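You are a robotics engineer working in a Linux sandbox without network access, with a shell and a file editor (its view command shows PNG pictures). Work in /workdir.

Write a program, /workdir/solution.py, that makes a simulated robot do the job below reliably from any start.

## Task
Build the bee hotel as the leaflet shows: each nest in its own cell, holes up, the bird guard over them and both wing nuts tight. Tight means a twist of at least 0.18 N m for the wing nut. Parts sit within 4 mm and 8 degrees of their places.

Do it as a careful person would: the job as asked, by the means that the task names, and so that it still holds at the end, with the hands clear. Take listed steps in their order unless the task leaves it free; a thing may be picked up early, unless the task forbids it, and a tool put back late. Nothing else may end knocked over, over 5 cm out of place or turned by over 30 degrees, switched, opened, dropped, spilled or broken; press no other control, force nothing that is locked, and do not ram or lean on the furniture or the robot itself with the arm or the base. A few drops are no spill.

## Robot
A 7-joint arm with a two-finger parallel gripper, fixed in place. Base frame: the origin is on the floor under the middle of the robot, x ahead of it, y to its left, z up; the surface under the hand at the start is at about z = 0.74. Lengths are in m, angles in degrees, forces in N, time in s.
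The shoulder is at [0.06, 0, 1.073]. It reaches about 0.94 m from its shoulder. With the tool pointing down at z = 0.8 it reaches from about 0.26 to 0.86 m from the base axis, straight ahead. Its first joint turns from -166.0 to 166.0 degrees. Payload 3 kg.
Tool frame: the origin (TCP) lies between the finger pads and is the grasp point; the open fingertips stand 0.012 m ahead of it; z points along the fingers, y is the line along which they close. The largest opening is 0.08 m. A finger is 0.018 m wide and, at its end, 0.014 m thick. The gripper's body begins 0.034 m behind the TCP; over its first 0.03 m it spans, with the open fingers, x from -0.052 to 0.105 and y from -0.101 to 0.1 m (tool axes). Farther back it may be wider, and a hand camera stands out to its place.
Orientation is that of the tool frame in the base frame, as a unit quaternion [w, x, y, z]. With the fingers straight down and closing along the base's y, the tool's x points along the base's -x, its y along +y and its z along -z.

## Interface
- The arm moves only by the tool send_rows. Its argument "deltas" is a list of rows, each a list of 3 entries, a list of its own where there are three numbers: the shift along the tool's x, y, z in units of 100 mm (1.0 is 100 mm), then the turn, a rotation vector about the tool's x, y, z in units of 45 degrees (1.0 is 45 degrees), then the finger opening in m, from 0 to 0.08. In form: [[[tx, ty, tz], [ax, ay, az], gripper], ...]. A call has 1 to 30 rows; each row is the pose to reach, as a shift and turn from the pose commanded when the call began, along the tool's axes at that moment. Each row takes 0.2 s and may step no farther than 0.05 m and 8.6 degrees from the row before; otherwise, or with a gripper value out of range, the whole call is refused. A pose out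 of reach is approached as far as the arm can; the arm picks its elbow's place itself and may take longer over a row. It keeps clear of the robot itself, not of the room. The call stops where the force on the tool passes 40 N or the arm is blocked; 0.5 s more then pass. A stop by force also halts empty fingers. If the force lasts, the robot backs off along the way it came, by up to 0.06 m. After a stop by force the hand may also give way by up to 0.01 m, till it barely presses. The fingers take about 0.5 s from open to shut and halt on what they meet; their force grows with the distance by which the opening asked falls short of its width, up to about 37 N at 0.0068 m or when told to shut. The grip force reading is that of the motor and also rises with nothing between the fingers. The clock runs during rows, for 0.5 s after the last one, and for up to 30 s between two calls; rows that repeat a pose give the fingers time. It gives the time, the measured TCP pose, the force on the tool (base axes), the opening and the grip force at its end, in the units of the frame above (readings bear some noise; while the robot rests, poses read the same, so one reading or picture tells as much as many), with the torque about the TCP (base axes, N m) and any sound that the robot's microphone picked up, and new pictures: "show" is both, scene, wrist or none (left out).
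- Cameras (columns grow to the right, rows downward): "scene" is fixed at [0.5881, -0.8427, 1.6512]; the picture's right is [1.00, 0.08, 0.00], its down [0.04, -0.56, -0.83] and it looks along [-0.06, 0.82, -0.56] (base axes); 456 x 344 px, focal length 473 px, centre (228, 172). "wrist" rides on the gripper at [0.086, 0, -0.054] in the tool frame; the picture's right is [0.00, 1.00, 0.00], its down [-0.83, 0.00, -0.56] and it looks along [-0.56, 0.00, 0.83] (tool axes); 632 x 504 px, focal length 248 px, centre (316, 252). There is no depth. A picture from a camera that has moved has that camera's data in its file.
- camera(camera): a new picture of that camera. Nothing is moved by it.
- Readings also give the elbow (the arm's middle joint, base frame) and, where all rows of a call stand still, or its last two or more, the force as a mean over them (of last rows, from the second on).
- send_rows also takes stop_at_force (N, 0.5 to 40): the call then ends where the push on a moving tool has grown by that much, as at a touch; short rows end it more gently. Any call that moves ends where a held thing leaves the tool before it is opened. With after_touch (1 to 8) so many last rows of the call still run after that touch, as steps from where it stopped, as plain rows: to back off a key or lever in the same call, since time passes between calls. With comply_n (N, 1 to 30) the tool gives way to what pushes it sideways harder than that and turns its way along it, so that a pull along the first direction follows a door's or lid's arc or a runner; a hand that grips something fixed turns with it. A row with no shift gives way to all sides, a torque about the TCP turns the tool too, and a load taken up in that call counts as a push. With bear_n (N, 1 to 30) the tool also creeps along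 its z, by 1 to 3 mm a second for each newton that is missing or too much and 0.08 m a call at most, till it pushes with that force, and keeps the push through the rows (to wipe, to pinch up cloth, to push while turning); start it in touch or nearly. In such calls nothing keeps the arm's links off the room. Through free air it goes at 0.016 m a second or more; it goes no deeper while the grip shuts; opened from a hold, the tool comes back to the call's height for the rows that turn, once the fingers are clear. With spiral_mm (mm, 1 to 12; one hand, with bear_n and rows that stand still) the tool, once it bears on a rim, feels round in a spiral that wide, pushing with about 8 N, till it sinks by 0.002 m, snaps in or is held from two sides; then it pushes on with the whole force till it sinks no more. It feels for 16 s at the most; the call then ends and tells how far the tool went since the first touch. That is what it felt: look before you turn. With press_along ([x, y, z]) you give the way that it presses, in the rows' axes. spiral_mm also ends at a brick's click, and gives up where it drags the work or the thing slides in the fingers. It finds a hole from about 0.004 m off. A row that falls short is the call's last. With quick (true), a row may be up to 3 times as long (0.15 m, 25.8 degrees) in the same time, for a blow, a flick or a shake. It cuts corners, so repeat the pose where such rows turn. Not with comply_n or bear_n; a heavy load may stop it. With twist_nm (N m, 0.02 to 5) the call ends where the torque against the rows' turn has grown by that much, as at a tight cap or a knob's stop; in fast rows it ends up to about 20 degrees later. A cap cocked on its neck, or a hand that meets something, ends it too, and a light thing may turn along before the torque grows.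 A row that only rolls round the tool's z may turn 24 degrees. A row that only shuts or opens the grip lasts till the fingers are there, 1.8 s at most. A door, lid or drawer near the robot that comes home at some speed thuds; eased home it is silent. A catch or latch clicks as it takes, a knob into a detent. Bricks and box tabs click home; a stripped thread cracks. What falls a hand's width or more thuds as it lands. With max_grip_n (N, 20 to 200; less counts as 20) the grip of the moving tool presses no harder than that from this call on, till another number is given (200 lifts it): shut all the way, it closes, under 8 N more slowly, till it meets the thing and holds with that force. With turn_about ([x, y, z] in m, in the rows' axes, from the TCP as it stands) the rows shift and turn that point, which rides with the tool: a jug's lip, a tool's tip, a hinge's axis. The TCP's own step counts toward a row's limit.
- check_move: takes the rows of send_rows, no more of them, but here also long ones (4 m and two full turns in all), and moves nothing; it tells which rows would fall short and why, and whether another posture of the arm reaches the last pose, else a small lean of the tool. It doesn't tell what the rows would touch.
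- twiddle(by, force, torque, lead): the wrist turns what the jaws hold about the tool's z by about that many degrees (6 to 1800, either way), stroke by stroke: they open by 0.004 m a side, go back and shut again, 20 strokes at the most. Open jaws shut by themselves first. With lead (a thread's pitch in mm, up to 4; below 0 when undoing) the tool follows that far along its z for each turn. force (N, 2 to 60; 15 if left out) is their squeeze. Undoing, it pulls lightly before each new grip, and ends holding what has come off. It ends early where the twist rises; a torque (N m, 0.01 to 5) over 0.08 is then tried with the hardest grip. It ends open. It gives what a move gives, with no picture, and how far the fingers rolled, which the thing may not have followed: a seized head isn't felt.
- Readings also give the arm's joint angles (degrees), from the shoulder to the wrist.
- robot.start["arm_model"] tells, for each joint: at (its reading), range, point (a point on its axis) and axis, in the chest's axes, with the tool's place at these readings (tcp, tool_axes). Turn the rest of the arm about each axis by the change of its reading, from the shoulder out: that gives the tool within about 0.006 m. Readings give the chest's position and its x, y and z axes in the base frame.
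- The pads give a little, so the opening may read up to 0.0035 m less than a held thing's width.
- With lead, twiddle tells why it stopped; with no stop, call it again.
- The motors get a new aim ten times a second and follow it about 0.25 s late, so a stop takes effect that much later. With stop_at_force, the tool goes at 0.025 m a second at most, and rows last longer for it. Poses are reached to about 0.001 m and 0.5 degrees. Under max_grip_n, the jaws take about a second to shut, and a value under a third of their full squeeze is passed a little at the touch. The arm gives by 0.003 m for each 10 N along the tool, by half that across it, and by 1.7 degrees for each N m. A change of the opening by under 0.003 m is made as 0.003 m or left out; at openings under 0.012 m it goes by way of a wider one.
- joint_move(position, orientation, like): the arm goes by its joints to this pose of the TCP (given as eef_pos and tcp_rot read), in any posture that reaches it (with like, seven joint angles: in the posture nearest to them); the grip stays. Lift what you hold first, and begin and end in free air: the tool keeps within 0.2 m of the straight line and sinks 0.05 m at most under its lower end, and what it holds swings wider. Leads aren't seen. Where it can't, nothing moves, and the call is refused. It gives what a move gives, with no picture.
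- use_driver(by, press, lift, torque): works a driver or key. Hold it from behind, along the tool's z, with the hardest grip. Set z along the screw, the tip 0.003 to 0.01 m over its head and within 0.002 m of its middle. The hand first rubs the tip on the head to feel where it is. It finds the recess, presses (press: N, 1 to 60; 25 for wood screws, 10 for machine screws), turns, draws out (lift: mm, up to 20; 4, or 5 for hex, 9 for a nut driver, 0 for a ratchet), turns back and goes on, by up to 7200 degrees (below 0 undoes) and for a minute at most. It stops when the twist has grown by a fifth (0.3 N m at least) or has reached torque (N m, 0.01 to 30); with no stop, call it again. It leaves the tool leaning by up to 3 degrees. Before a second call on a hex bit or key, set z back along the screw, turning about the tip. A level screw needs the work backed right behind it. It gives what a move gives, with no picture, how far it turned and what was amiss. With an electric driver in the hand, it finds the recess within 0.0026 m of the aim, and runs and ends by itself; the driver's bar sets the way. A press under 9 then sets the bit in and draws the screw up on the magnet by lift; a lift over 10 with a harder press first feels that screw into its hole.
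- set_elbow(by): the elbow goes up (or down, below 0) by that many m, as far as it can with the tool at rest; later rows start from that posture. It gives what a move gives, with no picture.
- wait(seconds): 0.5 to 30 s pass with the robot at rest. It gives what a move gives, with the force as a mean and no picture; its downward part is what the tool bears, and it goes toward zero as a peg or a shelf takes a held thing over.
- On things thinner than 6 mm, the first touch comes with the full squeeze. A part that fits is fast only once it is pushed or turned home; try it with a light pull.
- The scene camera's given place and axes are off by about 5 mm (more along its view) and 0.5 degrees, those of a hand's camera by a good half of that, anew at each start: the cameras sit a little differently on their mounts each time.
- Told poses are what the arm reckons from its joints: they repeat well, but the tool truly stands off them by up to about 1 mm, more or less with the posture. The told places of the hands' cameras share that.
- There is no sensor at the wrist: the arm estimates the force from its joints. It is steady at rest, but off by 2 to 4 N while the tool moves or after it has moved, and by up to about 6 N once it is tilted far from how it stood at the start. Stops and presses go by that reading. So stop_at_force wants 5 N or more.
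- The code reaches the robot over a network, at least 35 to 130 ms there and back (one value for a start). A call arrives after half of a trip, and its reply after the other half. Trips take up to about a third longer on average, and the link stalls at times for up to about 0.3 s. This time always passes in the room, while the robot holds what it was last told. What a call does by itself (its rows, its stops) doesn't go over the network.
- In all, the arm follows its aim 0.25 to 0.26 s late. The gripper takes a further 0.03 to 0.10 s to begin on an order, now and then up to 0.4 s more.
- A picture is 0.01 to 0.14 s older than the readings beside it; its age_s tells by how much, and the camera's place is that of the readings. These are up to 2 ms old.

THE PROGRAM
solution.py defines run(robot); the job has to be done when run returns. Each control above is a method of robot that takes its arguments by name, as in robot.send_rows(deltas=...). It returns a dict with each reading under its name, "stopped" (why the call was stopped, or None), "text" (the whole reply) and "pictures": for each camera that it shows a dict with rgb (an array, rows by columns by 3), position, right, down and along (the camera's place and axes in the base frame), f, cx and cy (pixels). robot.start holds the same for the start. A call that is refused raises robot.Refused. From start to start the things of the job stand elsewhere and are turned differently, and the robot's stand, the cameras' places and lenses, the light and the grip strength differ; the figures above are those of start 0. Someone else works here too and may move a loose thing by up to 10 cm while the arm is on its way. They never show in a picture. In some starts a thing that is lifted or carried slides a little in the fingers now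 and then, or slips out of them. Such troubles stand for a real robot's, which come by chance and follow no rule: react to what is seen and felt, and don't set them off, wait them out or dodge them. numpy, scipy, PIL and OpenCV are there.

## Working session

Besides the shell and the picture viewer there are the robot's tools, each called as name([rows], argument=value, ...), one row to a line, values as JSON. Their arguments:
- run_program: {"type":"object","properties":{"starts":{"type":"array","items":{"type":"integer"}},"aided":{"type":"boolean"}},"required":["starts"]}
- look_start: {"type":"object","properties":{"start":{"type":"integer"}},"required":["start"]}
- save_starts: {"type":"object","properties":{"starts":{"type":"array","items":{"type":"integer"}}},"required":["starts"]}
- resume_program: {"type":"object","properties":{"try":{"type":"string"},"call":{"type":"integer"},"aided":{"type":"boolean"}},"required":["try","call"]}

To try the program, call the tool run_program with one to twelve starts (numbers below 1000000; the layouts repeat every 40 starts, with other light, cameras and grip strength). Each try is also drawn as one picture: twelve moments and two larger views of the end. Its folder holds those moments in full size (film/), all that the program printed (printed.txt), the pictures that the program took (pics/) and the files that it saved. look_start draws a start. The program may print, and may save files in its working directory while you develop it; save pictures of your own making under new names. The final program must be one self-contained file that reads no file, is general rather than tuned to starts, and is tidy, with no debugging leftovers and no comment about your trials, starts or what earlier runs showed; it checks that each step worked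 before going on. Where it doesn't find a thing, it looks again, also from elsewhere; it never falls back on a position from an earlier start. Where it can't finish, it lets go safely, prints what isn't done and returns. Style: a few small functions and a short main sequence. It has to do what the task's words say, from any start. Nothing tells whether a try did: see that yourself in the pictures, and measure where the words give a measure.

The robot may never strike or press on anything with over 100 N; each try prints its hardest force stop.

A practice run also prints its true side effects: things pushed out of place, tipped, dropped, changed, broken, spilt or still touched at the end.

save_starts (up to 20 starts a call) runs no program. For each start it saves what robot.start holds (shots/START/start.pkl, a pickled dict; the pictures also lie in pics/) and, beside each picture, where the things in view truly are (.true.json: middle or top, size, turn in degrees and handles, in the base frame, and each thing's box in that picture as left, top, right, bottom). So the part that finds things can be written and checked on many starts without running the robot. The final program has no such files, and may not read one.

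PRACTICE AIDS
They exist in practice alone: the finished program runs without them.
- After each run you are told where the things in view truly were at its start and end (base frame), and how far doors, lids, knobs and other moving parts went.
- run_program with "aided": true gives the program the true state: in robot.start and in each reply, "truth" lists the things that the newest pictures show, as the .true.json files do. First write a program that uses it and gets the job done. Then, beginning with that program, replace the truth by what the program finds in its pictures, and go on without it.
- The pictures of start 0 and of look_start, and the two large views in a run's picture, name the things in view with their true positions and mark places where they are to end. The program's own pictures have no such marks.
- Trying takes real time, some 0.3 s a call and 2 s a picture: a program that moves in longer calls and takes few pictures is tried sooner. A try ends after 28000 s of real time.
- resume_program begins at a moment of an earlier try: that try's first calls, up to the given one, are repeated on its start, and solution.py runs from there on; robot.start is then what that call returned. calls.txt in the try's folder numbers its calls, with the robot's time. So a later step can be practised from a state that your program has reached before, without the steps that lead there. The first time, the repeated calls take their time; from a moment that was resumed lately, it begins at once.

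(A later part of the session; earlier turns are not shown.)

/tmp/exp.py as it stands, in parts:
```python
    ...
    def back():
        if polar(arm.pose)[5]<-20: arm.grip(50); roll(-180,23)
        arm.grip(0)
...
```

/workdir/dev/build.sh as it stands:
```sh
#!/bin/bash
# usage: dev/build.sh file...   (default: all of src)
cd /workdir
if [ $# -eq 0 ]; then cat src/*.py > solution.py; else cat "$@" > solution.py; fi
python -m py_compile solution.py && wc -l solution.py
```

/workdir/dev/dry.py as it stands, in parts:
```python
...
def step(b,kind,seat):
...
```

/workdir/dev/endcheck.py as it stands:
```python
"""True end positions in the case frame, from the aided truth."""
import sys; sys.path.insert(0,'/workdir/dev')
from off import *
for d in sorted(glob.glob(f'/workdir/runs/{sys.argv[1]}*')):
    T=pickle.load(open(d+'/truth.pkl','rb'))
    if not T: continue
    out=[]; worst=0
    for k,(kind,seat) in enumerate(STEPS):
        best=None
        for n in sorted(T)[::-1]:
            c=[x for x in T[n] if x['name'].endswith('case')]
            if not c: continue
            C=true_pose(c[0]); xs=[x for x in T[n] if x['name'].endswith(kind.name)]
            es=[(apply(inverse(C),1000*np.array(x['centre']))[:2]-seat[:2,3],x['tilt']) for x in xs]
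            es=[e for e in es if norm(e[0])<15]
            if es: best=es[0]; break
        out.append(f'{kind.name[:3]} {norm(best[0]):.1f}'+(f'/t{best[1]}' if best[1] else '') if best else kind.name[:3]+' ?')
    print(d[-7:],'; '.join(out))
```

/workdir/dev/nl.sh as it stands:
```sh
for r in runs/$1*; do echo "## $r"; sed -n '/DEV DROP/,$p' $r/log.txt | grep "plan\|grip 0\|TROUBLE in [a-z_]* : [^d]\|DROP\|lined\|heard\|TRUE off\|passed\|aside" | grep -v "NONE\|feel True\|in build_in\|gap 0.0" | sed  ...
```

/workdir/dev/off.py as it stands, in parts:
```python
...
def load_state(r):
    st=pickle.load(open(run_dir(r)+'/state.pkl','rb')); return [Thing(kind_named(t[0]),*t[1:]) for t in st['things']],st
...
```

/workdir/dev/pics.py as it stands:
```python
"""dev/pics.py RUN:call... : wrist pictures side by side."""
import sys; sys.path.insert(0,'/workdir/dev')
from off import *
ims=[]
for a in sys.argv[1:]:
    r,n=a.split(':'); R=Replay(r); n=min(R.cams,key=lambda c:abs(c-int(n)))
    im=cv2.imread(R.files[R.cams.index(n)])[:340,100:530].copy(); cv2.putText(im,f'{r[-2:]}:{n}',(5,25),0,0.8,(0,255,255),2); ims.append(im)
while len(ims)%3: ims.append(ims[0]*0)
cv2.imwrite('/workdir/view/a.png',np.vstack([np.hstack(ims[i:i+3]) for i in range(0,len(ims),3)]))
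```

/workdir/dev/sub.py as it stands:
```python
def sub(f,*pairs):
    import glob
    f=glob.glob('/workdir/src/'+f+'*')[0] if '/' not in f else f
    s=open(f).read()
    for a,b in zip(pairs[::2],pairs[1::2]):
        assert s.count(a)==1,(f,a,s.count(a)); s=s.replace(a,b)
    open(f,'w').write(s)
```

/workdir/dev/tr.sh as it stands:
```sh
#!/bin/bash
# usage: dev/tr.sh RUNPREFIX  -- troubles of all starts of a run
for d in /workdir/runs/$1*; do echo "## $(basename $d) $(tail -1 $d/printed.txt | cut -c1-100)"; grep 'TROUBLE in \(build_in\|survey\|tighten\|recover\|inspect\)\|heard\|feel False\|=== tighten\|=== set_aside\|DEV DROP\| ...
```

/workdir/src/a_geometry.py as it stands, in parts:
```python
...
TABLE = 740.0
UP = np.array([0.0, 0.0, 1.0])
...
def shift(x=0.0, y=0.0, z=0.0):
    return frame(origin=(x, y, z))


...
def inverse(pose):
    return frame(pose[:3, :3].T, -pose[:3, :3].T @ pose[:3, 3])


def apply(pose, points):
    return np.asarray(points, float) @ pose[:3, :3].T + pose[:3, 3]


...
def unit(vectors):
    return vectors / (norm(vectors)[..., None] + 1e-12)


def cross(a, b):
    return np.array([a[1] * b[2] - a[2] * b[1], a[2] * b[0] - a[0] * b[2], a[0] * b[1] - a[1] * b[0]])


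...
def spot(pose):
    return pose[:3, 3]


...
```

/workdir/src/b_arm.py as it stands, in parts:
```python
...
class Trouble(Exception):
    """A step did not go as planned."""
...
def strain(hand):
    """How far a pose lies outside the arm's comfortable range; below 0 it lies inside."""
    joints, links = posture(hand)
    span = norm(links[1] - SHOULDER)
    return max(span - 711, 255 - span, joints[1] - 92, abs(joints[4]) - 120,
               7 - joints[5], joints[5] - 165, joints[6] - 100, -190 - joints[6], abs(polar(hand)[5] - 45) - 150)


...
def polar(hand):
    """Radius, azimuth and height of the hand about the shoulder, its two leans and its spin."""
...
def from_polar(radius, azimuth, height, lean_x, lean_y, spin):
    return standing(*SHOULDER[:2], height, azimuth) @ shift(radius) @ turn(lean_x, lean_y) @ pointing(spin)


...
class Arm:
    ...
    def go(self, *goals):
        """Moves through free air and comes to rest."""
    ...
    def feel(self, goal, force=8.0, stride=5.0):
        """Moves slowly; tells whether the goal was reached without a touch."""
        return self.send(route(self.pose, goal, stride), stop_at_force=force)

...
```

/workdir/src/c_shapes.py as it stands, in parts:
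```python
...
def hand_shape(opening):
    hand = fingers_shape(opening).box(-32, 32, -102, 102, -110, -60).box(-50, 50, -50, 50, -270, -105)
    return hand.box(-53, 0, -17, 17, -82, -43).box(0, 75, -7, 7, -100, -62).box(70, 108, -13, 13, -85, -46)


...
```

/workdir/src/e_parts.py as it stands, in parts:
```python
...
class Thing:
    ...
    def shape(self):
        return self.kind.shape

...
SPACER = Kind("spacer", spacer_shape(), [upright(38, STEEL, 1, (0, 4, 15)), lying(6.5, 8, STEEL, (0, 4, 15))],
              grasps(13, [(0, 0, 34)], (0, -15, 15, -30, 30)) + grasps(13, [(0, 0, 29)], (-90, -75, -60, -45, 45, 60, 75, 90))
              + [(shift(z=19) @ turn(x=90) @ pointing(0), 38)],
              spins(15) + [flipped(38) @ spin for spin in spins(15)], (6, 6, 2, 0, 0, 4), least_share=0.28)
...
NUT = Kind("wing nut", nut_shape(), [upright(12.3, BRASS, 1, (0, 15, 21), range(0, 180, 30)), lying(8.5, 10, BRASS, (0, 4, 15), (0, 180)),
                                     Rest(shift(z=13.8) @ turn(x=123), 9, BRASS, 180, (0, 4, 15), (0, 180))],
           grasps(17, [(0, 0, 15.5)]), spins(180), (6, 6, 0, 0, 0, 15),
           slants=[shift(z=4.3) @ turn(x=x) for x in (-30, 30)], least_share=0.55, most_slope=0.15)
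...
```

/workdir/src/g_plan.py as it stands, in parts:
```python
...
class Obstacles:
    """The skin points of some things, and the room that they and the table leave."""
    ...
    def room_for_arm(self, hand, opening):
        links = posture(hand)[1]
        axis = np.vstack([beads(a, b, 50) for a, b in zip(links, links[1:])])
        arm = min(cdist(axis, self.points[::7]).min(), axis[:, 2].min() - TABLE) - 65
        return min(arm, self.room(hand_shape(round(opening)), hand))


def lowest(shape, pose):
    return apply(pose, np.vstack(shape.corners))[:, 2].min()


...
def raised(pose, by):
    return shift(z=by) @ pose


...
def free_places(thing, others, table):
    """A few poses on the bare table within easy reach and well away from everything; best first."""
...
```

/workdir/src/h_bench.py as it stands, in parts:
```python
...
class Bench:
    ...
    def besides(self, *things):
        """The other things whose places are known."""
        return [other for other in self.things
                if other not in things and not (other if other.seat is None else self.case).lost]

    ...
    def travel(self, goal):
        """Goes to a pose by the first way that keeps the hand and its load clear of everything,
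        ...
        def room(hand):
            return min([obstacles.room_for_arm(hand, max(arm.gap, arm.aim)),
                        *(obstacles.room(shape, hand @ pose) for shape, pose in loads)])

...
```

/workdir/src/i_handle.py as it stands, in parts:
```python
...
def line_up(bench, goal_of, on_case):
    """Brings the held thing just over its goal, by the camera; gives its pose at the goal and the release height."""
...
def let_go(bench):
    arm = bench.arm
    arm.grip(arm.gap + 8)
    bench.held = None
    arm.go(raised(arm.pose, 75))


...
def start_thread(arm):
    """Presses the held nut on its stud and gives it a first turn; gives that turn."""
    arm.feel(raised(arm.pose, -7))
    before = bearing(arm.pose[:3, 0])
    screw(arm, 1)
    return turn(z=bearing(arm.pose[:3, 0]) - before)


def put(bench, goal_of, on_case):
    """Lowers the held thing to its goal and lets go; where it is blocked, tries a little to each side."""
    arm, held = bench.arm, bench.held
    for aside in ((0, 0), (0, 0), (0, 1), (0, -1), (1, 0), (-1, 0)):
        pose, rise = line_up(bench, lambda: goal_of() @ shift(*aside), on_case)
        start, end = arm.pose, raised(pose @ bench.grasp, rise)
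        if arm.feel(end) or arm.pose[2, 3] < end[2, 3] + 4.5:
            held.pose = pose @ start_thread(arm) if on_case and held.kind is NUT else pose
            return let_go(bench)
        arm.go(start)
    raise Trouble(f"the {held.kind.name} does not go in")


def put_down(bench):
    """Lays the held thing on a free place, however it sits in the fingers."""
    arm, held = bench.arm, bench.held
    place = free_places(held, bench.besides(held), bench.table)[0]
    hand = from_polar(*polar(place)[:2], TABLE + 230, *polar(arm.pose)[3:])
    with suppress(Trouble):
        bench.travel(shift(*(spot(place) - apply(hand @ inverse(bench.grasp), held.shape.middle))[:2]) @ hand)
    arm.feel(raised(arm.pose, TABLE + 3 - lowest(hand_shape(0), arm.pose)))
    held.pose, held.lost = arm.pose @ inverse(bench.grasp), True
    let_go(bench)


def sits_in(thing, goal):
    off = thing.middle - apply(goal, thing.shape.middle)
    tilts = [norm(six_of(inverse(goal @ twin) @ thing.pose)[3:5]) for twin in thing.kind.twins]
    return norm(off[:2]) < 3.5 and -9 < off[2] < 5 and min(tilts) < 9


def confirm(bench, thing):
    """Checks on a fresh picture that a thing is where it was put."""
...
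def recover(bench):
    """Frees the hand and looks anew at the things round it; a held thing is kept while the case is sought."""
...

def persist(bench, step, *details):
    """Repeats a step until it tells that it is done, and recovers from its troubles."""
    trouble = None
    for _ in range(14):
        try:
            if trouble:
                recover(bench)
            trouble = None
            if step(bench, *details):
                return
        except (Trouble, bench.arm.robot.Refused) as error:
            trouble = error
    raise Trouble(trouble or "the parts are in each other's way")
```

```bash
cd /workdir; python - <<'EOF'
import sys; sys.path.insert(0,'dev')
from sub import sub
s=open('src/i_handle.py').read()
a=s.index('def put(bench'); b=s.index('def sits_in')
s=s[:a]+'''def put(bench, goal_of, on_case):
    """Lowers the held thing to its goal and lets go. Where it is blocked, tries a little to the sides,
    first along the camera's line of sight, where its place in the fingers is least sure."""
    arm, held = bench.arm, bench.held
    for ahead, sideways in ((0, 0), (0, 0), (1.3, 0), (-1.3, 0), (2.6, 0), (-2.6, 0), (0, 1), (0, -1)):
        across = unit(arm.pose[:3, 1] * [1, 1, 0])
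        aside = shift(*(ahead * cross(UP, across) + sideways * across))
        pose, rise = line_up(bench, lambda: aside @ goal_of(), on_case)
        start, end, pose = arm.pose, raised(pose @ bench.grasp, rise), inverse(aside) @ pose
        threading = on_case and held.kind is NUT
        if arm.feel(end) or arm.pose[2, 3] < end[2, 3] + (1.5 if threading else 4.5):
            held.pose = pose @ start_thread(arm) if threading else pose
            return let_go(bench)
        arm.go(start)
    raise Trouble(f"the {held.kind.name} does not go in")


def put_down(bench):
    """Lays the held thing on a free place, however it sits in the fingers."""
    arm, held = bench.arm, bench.held
    for leaning, place in product((1, 0.5, 0), free_places(held, bench.besides(held), bench.table)):
        *leans, spin = polar(arm.pose)[3:]
        hand = from_polar(*polar(place)[:2], TABLE + 230, *np.multiply(leaning, leans), np.clip(spin, -75, 165))
        with suppress(Trouble):
            bench.travel(shift(*(spot(place) - apply(hand @ inverse(bench.grasp), held.shape.middle))[:2]) @ hand)
            break
    arm.feel(raised(arm.pose, TABLE + 3 - lowest(hand_shape(0), arm.pose)))
    held.pose, held.lost = arm.pose @ inverse(bench.grasp), True
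    let_go(bench)


'''+s[b:]
a=s.index('def persist')
s=s[:a]+'''def persist(bench, step, *details):
    """Repeats a step until it tells that it is done, and recovers from its troubles unless one keeps coming back."""
    troubles, shaken = [], False
    for _ in range(30):
        try:
            if shaken:
                recover(bench)
            shaken = False
            if step(bench, *details):
                return
        except (Trouble, bench.arm.robot.Refused) as error:
            troubles, shaken = [*troubles, str(error)], True
            if troubles.count(troubles[-1]) > 7:
                break
    raise Trouble(troubles[-1] if troubles else "the parts are in each other's way")


'''
open('src/i_handle.py','w').write(s)
EOF
cat > dev/t7.py <<'EOF'
exec(open('/workdir/dev/off.py').read())
things,st=load_state('047_start77')
sp=[t for t in things if t.kind is SPACER and t.seat is None][0]
others=[t for t in things if t is not sp and not t.lost]
hand=from_polar(583,42.1,940,-25.4,47.2,26.4)
print(strain(hand))
for p in free_places(sp,others,st['table']):
    h=from_polar(*polar(p)[:2],970,-25.4,47.2,26.4); print(polar(p)[:2],strain(h),Obstacles(others).room_for_arm(h,12))
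print(Obstacles(others).room(SPACER.shape,sp.pose), Obstacles(others).room_for_arm(hand,12))
EOF
python dev/t7.py; sed -n '/^16[5-9] /p' runs/047_start77/calls.txt
```

```text
-31.734928238949692
[670. -12.] 55.65250971503258 30.0
[670. 104.] 55.65250971503235 30.0
[490.  92.] -58.6569298118885 30.0
[520.  64.] -55.52637761231128 30.0
4.645265582408501 28.0447965591228
165 260.4 s send_rows
166 261.4 s send_rows
167 262.1 s send_rows
168 264.6 s send_rows
169 265.8 s send_rows
```

```bash
cd /workdir; dev/build.sh src/*.py dev/instr.py
```

```text
1710 solution.py
```

run_program(starts=[77,78,79,80,81,82,83,84], aided=true)

```text
start 77: the program ran to its end; ended at 831 s after 494 calls; force stops 0; side effects: none; picture: runs/048_start77/film.png
truly, at the start (base frame, m): bee hotel case middle [0.466, 0.394, 0.814], turned -126.0 degrees; long divider middle [0.564, 0.132, 0.79], turned -46.0 degrees; short divider middle [0.5, 0.109, 0.79], turned -46.0 degrees; spacer middle [0.628, 0.273, 0.762], turned -69.0 degrees; short divider middle [0.458, 0.069, 0.79], turned -46.0 degrees; spacer middle [0.605, 0.247, 0.75], turned 24.0 degrees; pale nest block middle [0.356, 0.222, 0.785], turned 179.0 degrees; reed bundle middle [0.196, 0.451, 0.785], turned -164.0 degrees; red nest block middle [0.215, 0.609, 0.785], turned 32.0 degrees; grey nest block middle [0.184, 0.744, 0.785], turned 7.0 degrees; brown nest block middle [0.344, 0.557, 0.785], turned 156.0 degrees; reed bundle middle [0.109, 0.404, 0.785], turned -45.0 degrees; nest log middle [0.052, 0.6, 0.785], turned -97.0 degrees; bird guard middle [0.678, 0.217, 0.748], turned -60.0 degrees; wing nut middle [0.608, -0.003, 0.772], turned -46.0 degrees; wing nut middle [0.567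, -0.043, 0.772], turned -46.0 degrees
truly, at the end (base frame, m): bee hotel case middle [0.466, 0.393, 0.814], turned -127.0 degrees; long divider middle [0.438, 0.414, 0.788], turned -126.0 degrees; short divider middle [0.42, 0.391, 0.788], turned -36.0 degrees; spacer middle [0.389, 0.45, 0.842], turned -60.0 degrees; short divider middle [0.455, 0.437, 0.788], turned -37.0 degrees; spacer middle [0.487, 0.378, 0.842], turned 0.0 degrees; pale nest block middle [0.495, 0.442, 0.798], turned 142.0 degrees; reed bundle middle [0.462, 0.396, 0.798], turned -171.0 degrees; red nest block middle [0.426, 0.349, 0.798], turned -36.0 degrees; grey nest block middle [0.448, 0.477, 0.798], turned -37.0 degrees; brown nest block middle [0.414, 0.432, 0.798], turned 53.0 degrees; reed bundle middle [0.381, 0.384, 0.798], turned -81.0 degrees; nest log middle [0.513, 0.357, 0.798], turned -124.0 degrees; bird guard middle [0.438, 0.414, 0.869], turned 53.0 degrees; wing nut middle [0.486, 0.378, 0.888], turned -162.0 degrees; wing nut middle [0.388, 0.45, 0.888], turned 17.0 degrees
The bee hotel is built and both wing nuts are tight.

start 78: the program ran to its end; ended at 784 s after 454 calls; force stops 0; side effects: none; picture: runs/048_start78/film.png
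truly, at the start (base frame, m): bee hotel case middle [0.455, 0.548, 0.814], turned -62.0 degrees; long divider middle [0.579, 0.27, 0.79], turned -45.0 degrees; short divider middle [0.515, 0.247, 0.79], turned -45.0 degrees; spacer middle [0.742, 0.356, 0.762], turned -70.0 degrees; short divider middle [0.474, 0.206, 0.79], turned -45.0 degrees; spacer middle [0.615, 0.393, 0.759], turned 94.0 degrees; pale nest block middle [0.392, 0.32, 0.785], turned -44.0 degrees; reed bundle middle [0.142, 0.724, 0.785], turned 172.0 degrees; red nest block middle [0.338, 0.779, 0.785], turned -86.0 degrees; grey nest block middle [0.294, 0.434, 0.785], turned -43.0 degrees; brown nest block middle [0.267, 0.724, 0.785], turned -14.0 degrees; reed bundle middle [0.204, 0.587, 0.785], turned 24.0 degrees; nest log middle [-0.009, 0.807, 0.785], turned -108.0 degrees; bird guard middle [0.704, 0.335, 0.748], turned -39.0 degrees; wing nut middle [0.625, 0.136, 0.772], turned -45.0 degrees; wing nut middle [0.584, 0.095, 0.772], turned -45.0 degrees
truly, at the end (base frame, m): bee hotel case middle [0.455, 0.547, 0.814], turned -62.0 degrees; long divider middle [0.424, 0.531, 0.788], turned -62.0 degrees; short divider middle [0.41, 0.557, 0.788], turned -152.0 degrees; short divider middle [0.438, 0.505, 0.788], turned -152.0 degrees; spacer middle [0.369, 0.502, 0.842], turned 113.0 degrees; pale nest block middle [0.422, 0.595, 0.798], turned 28.0 degrees; reed bundle middle [0.451, 0.544, 0.798], turned -145.0 degrees; red nest block middle [0.476, 0.493, 0.798], turned -62.0 degrees; grey nest block middle [0.371, 0.568, 0.798], turned 28.0 degrees; brown nest block middle [0.399, 0.518, 0.798], turned -62.0 degrees; reed bundle middle [0.426, 0.465, 0.798], turned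 22.0 degrees; nest log middle [0.505, 0.576, 0.798], turned -90.0 degrees; bird guard middle [0.423, 0.531, 0.869], turned -63.0 degrees; wing nut middle [0.477, 0.559, 0.888], turned -96.0 degrees; wing nut middle [0.37, 0.502, 0.888], turned -104.0 degrees; leaflet middle [0.679, 0.691, 0.873], turned -48.0 degrees
The bee hotel is built and both wing nuts are tight.

start 79: the program ran to its end; ended at 851 s after 503 calls; force stops 0; side effects: none; picture: runs/048_start79/film.png
truly, at the start (base frame, m): bee hotel case middle [0.334, 0.465, 0.814], turned -47.0 degrees; long divider middle [0.478, 0.199, 0.79], turned -44.0 degrees; short divider middle [0.415, 0.174, 0.79], turned -44.0 degrees; spacer middle [0.609, 0.344, 0.75], turned 45.0 degrees; short divider middle [0.375, 0.133, 0.79], turned -44.0 degrees; spacer middle [0.55, 0.106, 0.774], turned 45.0 degrees; pale nest block middle [0.016, 0.69, 0.785], turned -80.0 degrees; reed bundle middle [-0.034, 0.604, 0.785], turned 20.0 degrees; red nest block middle [0.226, 0.706, 0.785], turned 169.0 degrees; grey nest block middle [0.121, 0.554, 0.785], turned -36.0 degrees; brown nest block middle [0.43, 0.598, 0.785], turned -145.0 degrees; reed bundle middle [0.296, 0.249, 0.785], turned 96.0 degrees; nest log middle [0.133, 0.405, 0.785], turned 105.0 degrees; bird guard middle [0.59, 0.371, 0.748], turned 136.0 degrees; wing nut middle [0.527, 0.065, 0.772], turned -44.0 degrees; wing nut middle [0.486, 0.024, 0.772], turned -44.0 degrees
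truly, at the end (base frame, m): bee hotel case middle [0.332, 0.463, 0.814], turned -47.0 degrees; long divider middle [0.306, 0.44, 0.788], turned -47.0 degrees; short divider middle [0.326, 0.419, 0.788], turned -138.0 degrees; spacer middle [0.351, 0.481, 0.842], turned 20.0 degrees; spacer middle [0.262, 0.399, 0.842], turned 91.0 degrees; pale nest block middle [0.29, 0.502, 0.798], turned -47.0 degrees; reed bundle middle [0.329, 0.46, 0.798], turned 92.0 degrees; red nest block middle [0.367, 0.416, 0.798], turned -137.0 degrees; grey nest block middle [0.247, 0.463, 0.798], turned -47.0 degrees; brown nest block middle [0.285, 0.422, 0.798], turned 133.0 degrees; reed bundle middle [0.325, 0.378, 0.798], turned 109.0 degrees; nest log middle [0.374, 0.502, 0.798], turned 48.0 degrees; bird guard middle [0.307, 0.44, 0.869], turned 133.0 degrees; wing nut middle [0.351, 0.481, 0.888], turned -72.0 degrees; wing nut middle [0.261, 0.398, 0.888], turned 177.0 degrees; leaflet middle [0.56, 0.676, 0.873], turned -45.0 degrees
The bee hotel is built and both wing nuts are tight.

start 80: the program ran to its end; ended at 778 s after 434 calls; force stops 0; side effects: none; picture: runs/048_start80/film.png
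truly, at the start (base frame, m): bee hotel case middle [0.423, 0.431, 0.814], turned -78.0 degrees; long divider middle [0.577, 0.189, 0.79], turned -35.0 degrees; short divider middle [0.519, 0.154, 0.79], turned -35.0 degrees; spacer middle [0.723, 0.294, 0.759], turned -92.0 degrees; short divider middle [0.486, 0.106, 0.79], turned -35.0 degrees; spacer middle [0.586, 0.306, 0.759], turned 119.0 degrees; pale nest block middle [0.155, 0.542, 0.785], turned 5.0 degrees; reed bundle middle [-0.007, 0.553, 0.785], turned -10.0 degrees; red nest block middle [0.082, 0.587, 0.785], turned -126.0 degrees; grey nest block middle [0.193, 0.63, 0.785], turned -100.0 degrees; brown nest block middle [0.319, 0.679, 0.785], turned 106.0 degrees; reed bundle middle [0.064, 0.754, 0.785], turned -168.0 degrees; nest log middle [0.255, 0.311, 0.785], turned 97.0 degrees; bird guard middle [0.804, 0.307, 0.748], turned -73.0 degrees; wing nut middle [0.647, 0.065, 0.772], turned -35.0 degrees; wing nut middle [0.614, 0.018, 0.772], turned -35.0 degrees
truly, at the end (base frame, m): bee hotel case middle [0.422, 0.431, 0.814], turned -78.0 degrees; long divider middle [0.388, 0.424, 0.788], turned -78.0 degrees; short divider middle [0.394, 0.396, 0.788], turned -168.0 degrees; spacer middle [0.328, 0.411, 0.842], turned -53.0 degrees; short divider middle [0.382, 0.452, 0.788], turned -168.0 degrees; spacer middle [0.447, 0.437, 0.842], turned 131.0 degrees; pale nest block middle [0.405, 0.486, 0.798], turned -78.0 degrees; reed bundle middle [0.417, 0.43, 0.798], turned 2.0 degrees; red nest block middle [0.429, 0.373, 0.798], turned -168.0 degrees; grey nest block middle [0.348, 0.474, 0.798], turned -78.0 degrees; brown nest block middle [0.36, 0.418, 0.798], turned 12.0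 degrees; reed bundle middle [0.372, 0.361, 0.798], turned 144.0 degrees; nest log middle [0.478, 0.444, 0.798], turned 39.0 degrees; bird guard middle [0.388, 0.424, 0.869], turned -78.0 degrees; wing nut middle [0.447, 0.437, 0.888], turned 69.0 degrees; wing nut middle [0.328, 0.411, 0.888], turned 69.0 degrees
The bee hotel is built and both wing nuts are tight.

start 81: the program ran to its end; ended at 964 s after 562 calls; force stops 0; side effects: none; picture: runs/048_start81/film.png
truly, at the start (base frame, m): bee hotel case middle [0.39, 0.511, 0.814], turned 50.0 degrees; long divider middle [0.516, 0.315, 0.79], turned -43.0 degrees; short divider middle [0.453, 0.289, 0.79], turned -43.0 degrees; spacer middle [0.303, 0.394, 0.759], turned -159.0 degrees; short divider middle [0.414, 0.246, 0.79], turned -43.0 degrees; spacer middle [0.427, 0.272, 0.774], turned -92.0 degrees; pale nest block middle [0.13, 0.566, 0.785], turned -43.0 degrees; reed bundle middle [0.148, 0.775, 0.785], turned -78.0 degrees; red nest block middle [0.058, 0.838, 0.785], turned 170.0 degrees; grey nest block middle [0.209, 0.628, 0.785], turned 119.0 degrees; brown nest block middle [0.316, 0.848, 0.785], turned 1.0 degrees; reed bundle middle [0.096, 0.691, 0.785], turned 44.0 degrees; nest log middle [0.265, 0.352, 0.785], turned -70.0 degrees; bird guard middle [0.717, 0.414, 0.748], turned -116.0 degrees; wing nut middle [0.567, 0.183, 0.772], turned -43.0 degrees; wing nut middle [0.528, 0.14, 0.772], turned -43.0 degrees
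truly, at the end (base frame, m): bee hotel case middle [0.39, 0.511, 0.814], turned 50.0 degrees; long divider middle [0.417, 0.488, 0.788], turned -130.0 degrees; short divider middle [0.398, 0.465, 0.788], turned -40.0 degrees; short divider middle [0.435, 0.509, 0.788], turned -40.0 degrees; spacer middle [0.463, 0.448, 0.842], turned -64.0 degrees; pale nest block middle [0.357, 0.463, 0.798], turned -131.0 degrees; reed bundle middle [0.393, 0.507, 0.798], turned 136.0 degrees; grey nest block middle [0.209, 0.628, 0.785], turned 119.0 degrees; reed bundle middle [0.097, 0.691, 0.785], turned 44.0 degrees; bird guard middle [0.717, 0.414, 0.748], turned -116.0 degrees; wing nut middle [0.567, 0.183, 0.772], turned -43.0 degrees; wing nut middle [0.528, 0.14, 0.772], turned -43.0 degrees; divider board middle [0.496, 0.249, 0.754], turned -43.0 degrees
Not finished: the hand can't get at the brown nest block. Not built in: bird guard, grey nest block, brown nest block, reed bundle, wing nut, wing nut.

start 82: the program ran to its end; ended at 1124 s after 617 calls; force stops 0; side effects: none; picture: runs/048_start82/film.png
truly, at the start (base frame, m): bee hotel case middle [0.468, 0.384, 0.814], turned -128.0 degrees; long divider middle [0.577, 0.124, 0.79], turned -44.0 degrees; short divider middle [0.514, 0.099, 0.79], turned -44.0 degrees; spacer middle [0.637, 0.262, 0.759], turned -32.0 degrees; short divider middle [0.474, 0.057, 0.79], turned -44.0 degrees; spacer middle [0.665, 0.011, 0.774], turned -24.0 degrees; pale nest block middle [0.175, 0.412, 0.785], turned -52.0 degrees; reed bundle middle [0.104, 0.582, 0.785], turned 31.0 degrees; red nest block middle [0.289, 0.51, 0.785], turned -132.0 degrees; grey nest block middle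 [0.386, 0.572, 0.785], turned 47.0 degrees; brown nest block middle [0.288, 0.311, 0.785], turned 49.0 degrees; reed bundle middle [0.357, 0.232, 0.785], turned 11.0 degrees; nest log middle [0.187, 0.661, 0.785], turned 53.0 degrees; bird guard middle [0.806, 0.281, 0.748], turned 148.0 degrees; wing nut middle [0.626, -0.009, 0.772], turned -44.0 degrees; wing nut middle [0.586, -0.051, 0.772], turned -44.0 degrees
truly, at the end (base frame, m): bee hotel case middle [0.467, 0.384, 0.814], turned -129.0 degrees; long divider middle [0.44, 0.405, 0.788], turned -128.0 degrees; short divider middle [0.422, 0.382, 0.788], turned -39.0 degrees; spacer middle [0.392, 0.444, 0.842], turned -25.0 degrees; short divider middle [0.457, 0.428, 0.788], turned -38.0 degrees; spacer middle [0.487, 0.368, 0.842], turned 13.0 degrees; pale nest block middle [0.498, 0.433, 0.798], turned 52.0 degrees; reed bundle middle [0.381, 0.378, 0.798], turned 32.0 degrees; red nest block middle [0.426, 0.342, 0.798], turned 141.0 degrees; grey nest block middle [0.452, 0.468, 0.798], turned -38.0 degrees; brown nest block middle [0.417, 0.424, 0.798], turned -128.0 degrees; reed bundle middle [0.462, 0.386, 0.798], turned 33.0 degrees; nest log middle [0.513, 0.346, 0.798], turned 34.0 degrees; bird guard middle [0.439, 0.406, 0.869], turned -129.0 degrees; wing nut middle [0.392, 0.444, 0.888], turned 30.0 degrees; wing nut middle [0.487, 0.368, 0.888], turned 23.0 degrees
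The bee hotel is built and both wing nuts are tight.

start 83: the program ran to its end; ended at 837 s after 487 calls; force stops 0; side effects: none; picture: runs/048_start83/film.png
truly, at the start (base frame, m): bee hotel case middle [0.499, 0.494, 0.814], turned -63.0 degrees; long divider middle [0.617, 0.252, 0.79], turned -46.0 degrees; short divider middle [0.553, 0.229, 0.79], turned -46.0 degrees; spacer middle [0.681, 0.45, 0.759], turned -39.0 degrees; short divider middle [0.511, 0.188, 0.79], turned -46.0 degrees; spacer middle [0.4, 0.359, 0.759], turned -144.0 degrees; pale nest block middle [0.243, 0.861, 0.785], turned -135.0 degrees; reed bundle middle [0.217, 0.466, 0.785], turned 71.0 degrees; red nest block middle [0.328, 0.405, 0.785], turned -52.0 degrees; grey nest block middle [0.308, 0.667, 0.785], turned -162.0 degrees; brown nest block middle [0.054, 0.784, 0.785], turned -45.0 degrees; reed bundle middle [0.106, 0.651, 0.785], turned 116.0 degrees; nest log middle [0.18, 0.712, 0.785], turned 87.0 degrees; bird guard middle [0.739, 0.332, 0.748], turned -27.0 degrees; wing nut middle [0.662, 0.117, 0.772], turned -46.0 degrees; wing nut middle [0.62, 0.077, 0.772], turned -46.0 degrees
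truly, at the end (base frame, m): bee hotel case middle [0.499, 0.494, 0.814], turned -63.0 degrees; long divider middle [0.468, 0.478, 0.788], turned -63.0 degrees; short divider middle [0.481, 0.452, 0.788], turned -153.0 degrees; spacer middle [0.522, 0.505, 0.842], turned -87.0 degrees; short divider middle [0.455, 0.503, 0.788], turned -153.0 degrees; spacer middle [0.413, 0.45, 0.842], turned -132.0 degrees; pale nest block middle [0.466, 0.543, 0.798], turned 117.0 degrees; reed bundle middle [0.468, 0.412, 0.798], turned 37.0 degrees; red nest block middle [0.52, 0.439, 0.798], turned 27.0 degrees; grey nest block middle [0.416, 0.515, 0.798], turned -153.0 degrees; brown nest block middle [0.441, 0.465, 0.798], turned -153.0 degrees; reed bundle middle [0.494, 0.491, 0.798], turned 158.0 degrees; nest log middle [0.55, 0.52, 0.798], turned 24.0 degrees; bird guard middle [0.468, 0.478, 0.869], turned -63.0 degrees; wing nut middle [0.413, 0.45, 0.888], turned -110.0 degrees; wing nut middle [0.522, 0.505, 0.888], turned -97.0 degrees
The bee hotel is built and both wing nuts are tight.

start 84: the program ran to its end; ended at 569 s after 309 calls; force stops 0; side effects: none; picture: runs/048_start84/film.png
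truly, at the start (base frame, m): bee hotel case middle [0.66, 0.111, 0.814], turned 1.0 degrees; long divider middle [0.597, -0.16, 0.79], turned -90.0 degrees; short divider middle [0.535, -0.132, 0.79], turned -90.0 degrees; spacer middle [0.443, -0.206, 0.759], turned -160.0 degrees; short divider middle [0.477, -0.132, 0.79], turned -90.0 degrees; spacer middle [0.419, -0.305, 0.759], turned -31.0 degrees; pale nest block middle [0.781, 0.443, 0.785], turned -112.0 degrees; reed bundle middle [0.514, 0.579, 0.785], turned 58.0 degrees; red nest block middle [0.614, 0.466, 0.785], turned 111.0 degrees; grey nest block middle [0.559, 0.375, 0.785], turned -86.0 degrees; brown nest block middle [0.692, 0.348, 0.785], turned 0.0 degrees; reed bundle middle [0.565, 0.292, 0.785], turned -110.0 degrees; nest log middle [0.74, 0.578, 0.785], turned 79.0 degrees; bird guard middle [0.803, -0.17, 0.748], turned -95.0 degrees; wing nut middle [0.535, -0.288, 0.772], turned -90.0 degrees; wing nut middle [0.477, -0.288, 0.772], turned -90.0 degrees
truly, at the end (base frame, m): bee hotel case middle [0.66, 0.111, 0.814], turned 1.0 degrees; long divider middle [0.66, 0.076, 0.788], turned -179.0 degrees; short divider middle [0.631, 0.075, 0.788], turned -90.0 degrees; spacer middle [0.66, 0.015, 0.842], turned -129.0 degrees; short divider middle [0.689, 0.076, 0.788], turned -89.0 degrees; spacer middle [0.578, -0.171, 0.761], turned 177.0 degrees; pale nest block middle [0.781, 0.443, 0.785], turned -112.0 degrees; reed bundle middle [0.514, 0.579, 0.785], turned 58.0 degrees; red nest block middle [0.614, 0.466, 0.785], turned 111.0 degrees; grey nest block middle [0.559, 0.375, 0.785], turned -86.0 degrees; brown nest block middle [0.692, 0.348, 0.785], turned 0.0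 degrees; reed bundle middle [0.565, 0.292, 0.785], turned -110.0 degrees; nest log middle [0.74, 0.578, 0.785], turned 79.0 degrees; bird guard middle [0.803, -0.17, 0.748], turned -95.0 degrees; wing nut middle [0.535, -0.288, 0.772], turned -90.0 degrees; wing nut middle [0.477, -0.288, 0.772], turned -90.0 degrees
Not finished: the hand can't get at the spacer. Not built in: bird guard, nest log, pale nest block, red nest block, grey nest block, brown nest block, reed bundle, reed bundle, wing nut, wing nut, spacer.
```

```bash
cd /workdir; dev/tr.sh 048 110 24; python dev/endcheck.py 048
```

```text
## 048_start77 The bee hotel is built and both wing nuts are tight.
[112] feel False left [-0.82 -0.11 67.33] |[119] feel False left [-1.08 0.05 66.84] |[292] feel False left [-0.72 0.45 2.79] |[299] feel False left [ 0.3 -0.78 3.28] |[306] feel False left [ 0.32 -0.6 3.23] |[314] feel False left [-0.77 1.35 4.11] |[396] tighten True z=135.3 t=652.7 |[412] feel False left [0.09 0.58 5.7 ] |[494] tighten True z=136.9 t=831.2 |
## 048_start78 The bee hotel is built and both wing nuts are tight.
[271] feel False left [-1.02 1.08 5.06] |[359] tighten True z=134.4 t=610.5 |[375] feel False left [-0.88 0.99 5.39] |[454] tighten True z=135.0 t=784.4 |
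## 048_start79 The bee hotel is built and both wing nuts are tight.
[31] lost ['brown'] (12.1s)|[141]  the spacer is not where it was put|[206]  the red is not where it was|[320] feel False left [-0.99 -0.25 6.36] |[402] tighten True z=133.4 t=676.8 |[417] feel False left [-0.23 0.08 3.37] |[424] feel False left [-0.13 -0.08 3.46] |[434] feel False left [-1.33 1.68 5.73] |[503] tighten True z=135.6 t=851.3 |
## 048_start80 The bee hotel is built and both wing nuts are tight.
[276] feel False left [-0.92 1.39 5.66] |[349] tighten True z=134.6 t=612.5 |[366] feel False left [0.15 0.8 5.93] |[434] tighten True z=135.4 t=777.8 |
## 048_start81 Not finished: the hand can't get at the brown nest block. Not built in: bird guard, grey nest block,
[97] aside spacer False fallen False (7.3s)|[115] aside nest log True fallen False |[201]  a part slipped out of the fingers|[223] feel False left [-0.59 0.6 -0.6 ] |[237] aside red True fallen True |[261] aside red True fallen False |[281]  the brown is not where it was|[295] aside brown False fallen True |[312]  the hand can't get at the brown|[321] lost ['brown'] |[333] aside brown False fallen True |[350]  the hand can't get at the brown|[365] aside brown False fallen True |[382]  the hand can't get at the brown|[391] lost ['brown'] |[403] aside brown False fallen True |[420]  the hand can't get at the brown|[435] aside brown False fallen True |[452]  the hand can't get at the brown|[461] lost ['brown'] |[473] aside brown False fallen True |[490]  the hand can't get at the brown|[505] aside brown False fallen True |[522]  the hand can't get at the brown|
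## 048_start82 The bee hotel is built and both wing nuts are tight.
[30] lost ['short divider'] (10.9s)|[166] heard: thud ; stopped in row 8: the held thing left the tool; is now the measured one|[166]  a part slipped out of the fingers|[202] heard: thud ; stopped in row 5: the held thing left the tool; is now the measured one|[202]  a part slipped out of the fingers|[237] aside pale True fallen True (3.3s)|[260] aside pale True fallen False |[357] aside reed bundle True fallen True (2.3s)|[365]  the reed bundle is not where it was|[397] aside reed bundle True fallen False |[449] feel False left [0.02 0.76 5.65] |[519] tighten True z=135.1 t=933.5 |[536] feel False left [0.06 0.81 5.35] |[617] tighten True z=135.3 t=1124.1 |
## 048_start83 The bee hotel is built and both wing nuts are tight.
[165] feel False left [ 0.1 0.57 65.46] |[172] feel False left [ 0.05 -0.31 66.75] |[179] feel False left [ 0.14 0.43 64.84] |[186] feel False left [-0.02 0.09 66.88] |[300] feel False left [-0.34 0.82 6.57] |[380] tighten True z=135.5 t=644.1 |[396] feel False left [-0.27 1.22 6.12] |[487] tighten True z=136.2 t=836.7 |
## 048_start84 Not finished: the hand can't get at the spacer. Not built in: bird guard, nest log, pale nest block,
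[87] heard: thud ; stopped in row 12: the held thing left the tool; is now the measured one|[87]  a part slipped out of the fingers|[116] aside spacer False fallen True |[132]  the hand can't get at the spacer|[141] aside spacer False fallen True |[157]  the hand can't get at the spacer|[166] aside spacer False fallen True |[182]  the hand can't get at the spacer|[191] aside spacer False fallen True (2.0s)|[207]  the hand can't get at the spacer|[216] aside spacer False fallen True |[232]  the hand can't get at the spacer|[241] aside spacer False fallen True |[257]  the hand can't get at the spacer|[266] aside spacer False fallen True |[282]  the hand can't get at the spacer|[291] aside spacer False fallen True |[307]  the hand can't get at the spacer|
start77 lon 0.7; sho 0.7; sho 0.9; spa 1.0; spa 1.3; nes 2.1; ree 2.1; pal 1.3; red 1.1; bro 0.2; gre 0.8; ree 2.4; bir 0.7
start78 lon 0.5; sho 1.0; sho 0.4; spa 0.9; spa 0.4; nes 2.2; ree 1.7; pal 0.2; red 0.6; bro 0.3; gre 0.1; ree 1.6; bir 0.8
start79 lon 1.1; sho 1.1; sho 1.4; spa 0.9; spa 0.6; nes 0.8; ree 2.2; pal 1.6; red 0.3; bro 1.9; gre 2.2; ree 0.6; bir 1.4
start80 lon 0.5; sho 0.7; sho 0.9; spa 0.3; spa 0.7; nes 1.2; ree 1.3; pal 0.5; red 1.0; bro 1.7; gre 1.2; ree 1.1; bir 0.7
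start81 lon 0.3; sho 1.1; sho 1.6; spa 1.3; spa 0.7; nes 1.4; ree 1.9; pal 0.8; red 1.8; bro ?; gre ?; ree ?; bir ?
start82 lon 0.9; sho 0.4; sho 0.3; spa 0.7; spa 0.3; nes 2.4; ree 0.9; pal 0.7; red 0.8; bro 1.4; gre 1.0; ree 0.5; bir 0.2
start83 lon 1.0; sho 0.8; sho 0.4; spa 1.2; spa 0.7; nes 0.9; ree 0.7; pal 2.0; red 1.5; bro 0.7; gre 1.6; ree 1.4; bir 0.5
start84 lon 0.7; sho 0.6; sho 0.6; spa 1.7; spa ?; nes ?; ree ?; pal ?; red ?; bro ?; gre ?; ree ?; bir ?
```

```bash
cd /workdir; grep -E "TRUE off brown|find brown|brown is not" runs/048_start81/log.txt | sed 's/np.float64//; s/array//' | cut -c1-150 | head -8; awk '/^\[(8[7-9]|9[0-9]|10[0-9]|11[0-6])\]/' runs/048_start84/log.txt | grep -E "spacer" | sed 's/np.float64//; s/array//' | cut -c1-150 | head -24; python dev/pics.py 048_start81:281 048_start81:286 048_start81:288 048_start84:92 048_start84:94 048_start84:96
```

```text
[25]   find brown nest block (([315., 849., 785.]), (1.0)) [(0.3, 0.61, 0.7), (0.02, 0.15, 0.32), (0.01, 0.17, 0.2)]
[229]    TRUE off brown nest block [ 60.27 -18.08 -20.  ] at [0.375, 0.831, 0.765] tilt 90
[231]    TRUE off brown nest block [ 60.27 -18.08 -20.  ] at [0.375, 0.831, 0.765] tilt 90
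[233]    TRUE off brown nest block [ 60.27 -18.08 -20.  ] at [0.375, 0.831, 0.765] tilt 90
[239]    TRUE off brown nest block [ 60.27 -18.08 -20.  ] at [0.375, 0.831, 0.765] tilt 90
[242]    TRUE off brown nest block [ 60.27 -18.08 -20.  ] at [0.375, 0.831, 0.765] tilt 90
[244]    TRUE off brown nest block [ 60.27 -18.08 -20.  ] at [0.375, 0.831, 0.765] tilt 90
[247]    TRUE off brown nest block [ 60.27 -18.08 -20.  ] at [0.375, 0.831, 0.765] tilt 90
[92]    TRUE off spacer [ -36.35  -69.95 -147.7 ] at [0.578, -0.171, 0.761] tilt 90
[94]    TRUE off spacer [ -36.35  -69.95 -147.7 ] at [0.578, -0.171, 0.761] tilt 90
[96]    TRUE off spacer [ -36.35  -69.95 -147.7 ] at [0.578, -0.171, 0.761] tilt 90
[96]    fit spacer  0.18 [ 2.17  0.12 -0.54  0.    0.   -0.  ] [92, 94, 96]
[96]    fit spacer  0.87 [-0.39  0.51 -0.43 -0.   -0.   -0.  ] [92, 94, 96]
[96]   find spacer (([ 581., -171.,  762.]), (0.0)) [(0.24, 0.5, 0.7), (0.24, 0.5, 0.7), (0.24, 0.5, 0.7)]
[96]  plan spacer NONE 
[96]  plan spacer [435.16 -28.24 773.47  -0.    -0.    43.24] g [ 0.  0. 34.] w 13 goal [602.03   1.39 822.5 ] up 1.0 
[98]    fit spacer  0.88 [ 0.3  -0.51  0.32 -0.   -0.   -0.  ] [98]
[101]    fit spacer  0.92 [-0.32  0.32  0.2  -0.   -0.    0.  ] [101]
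[101]    fit spacer  0.89 [ 0.04 -0.1   0.03 -0.   -0.    0.  ] [101, 98]
[107]    TRUE held spacer err(tool) [-0.28  0.63 -0.06] tilt 0 believed 0.0
[107]    fit spacer hand 0.90 [-0.38 -0.16  0.53 -0.59  0.16  0.  ] [107]
[109]    TRUE held spacer err(tool) [ 0.1  -0.11 -0.74] tilt 0 believed 0.0
[109]    fit spacer hand 0.88 [-0.24 -0.07  0.12  0.15  0.07 -0.  ] [109]
[111]    TRUE held spacer err(tool) [0.23 0.24 0.06] tilt 0 believed 0.0
[111]    fit spacer hand 0.87 [-0.11  0.03  0.01 -0.12  0.06 -0.  ] [111]
[116]    fit spacer  0.93 [-0.24  0.69  0.27  0.13 -0.08 -0.  ] [116]
[116] === build_in spacer True t=220.1 
[116]  plan spacer NONE 
[116]  plan spacer NONE 
[116]  plan spacer NONE 
[116] === set_aside spacer False fallen True 
[116]  plan spacer NONE 
```

```bash
cd /workdir && wc -l src/*.py && cat dev/build.sh && ls tries | tail -20
```

```text
  100 src/a_geometry.py
  137 src/b_arm.py
  222 src/c_shapes.py
  150 src/d_vision.py
  138 src/e_parts.py
  177 src/f_search.py
  203 src/g_plan.py
  161 src/h_bench.py
  304 src/i_handle.py
   29 src/j_main.py
 1621 total
#!/bin/bash
# usage: dev/build.sh file...   (default: all of src)
cd /workdir
if [ $# -eq 0 ]; then cat src/*.py > solution.py; else cat "$@" > solution.py; fi
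python -m py_compile solution.py && wc -l solution.pyls: cannot access 'tries': No such file or directory
```

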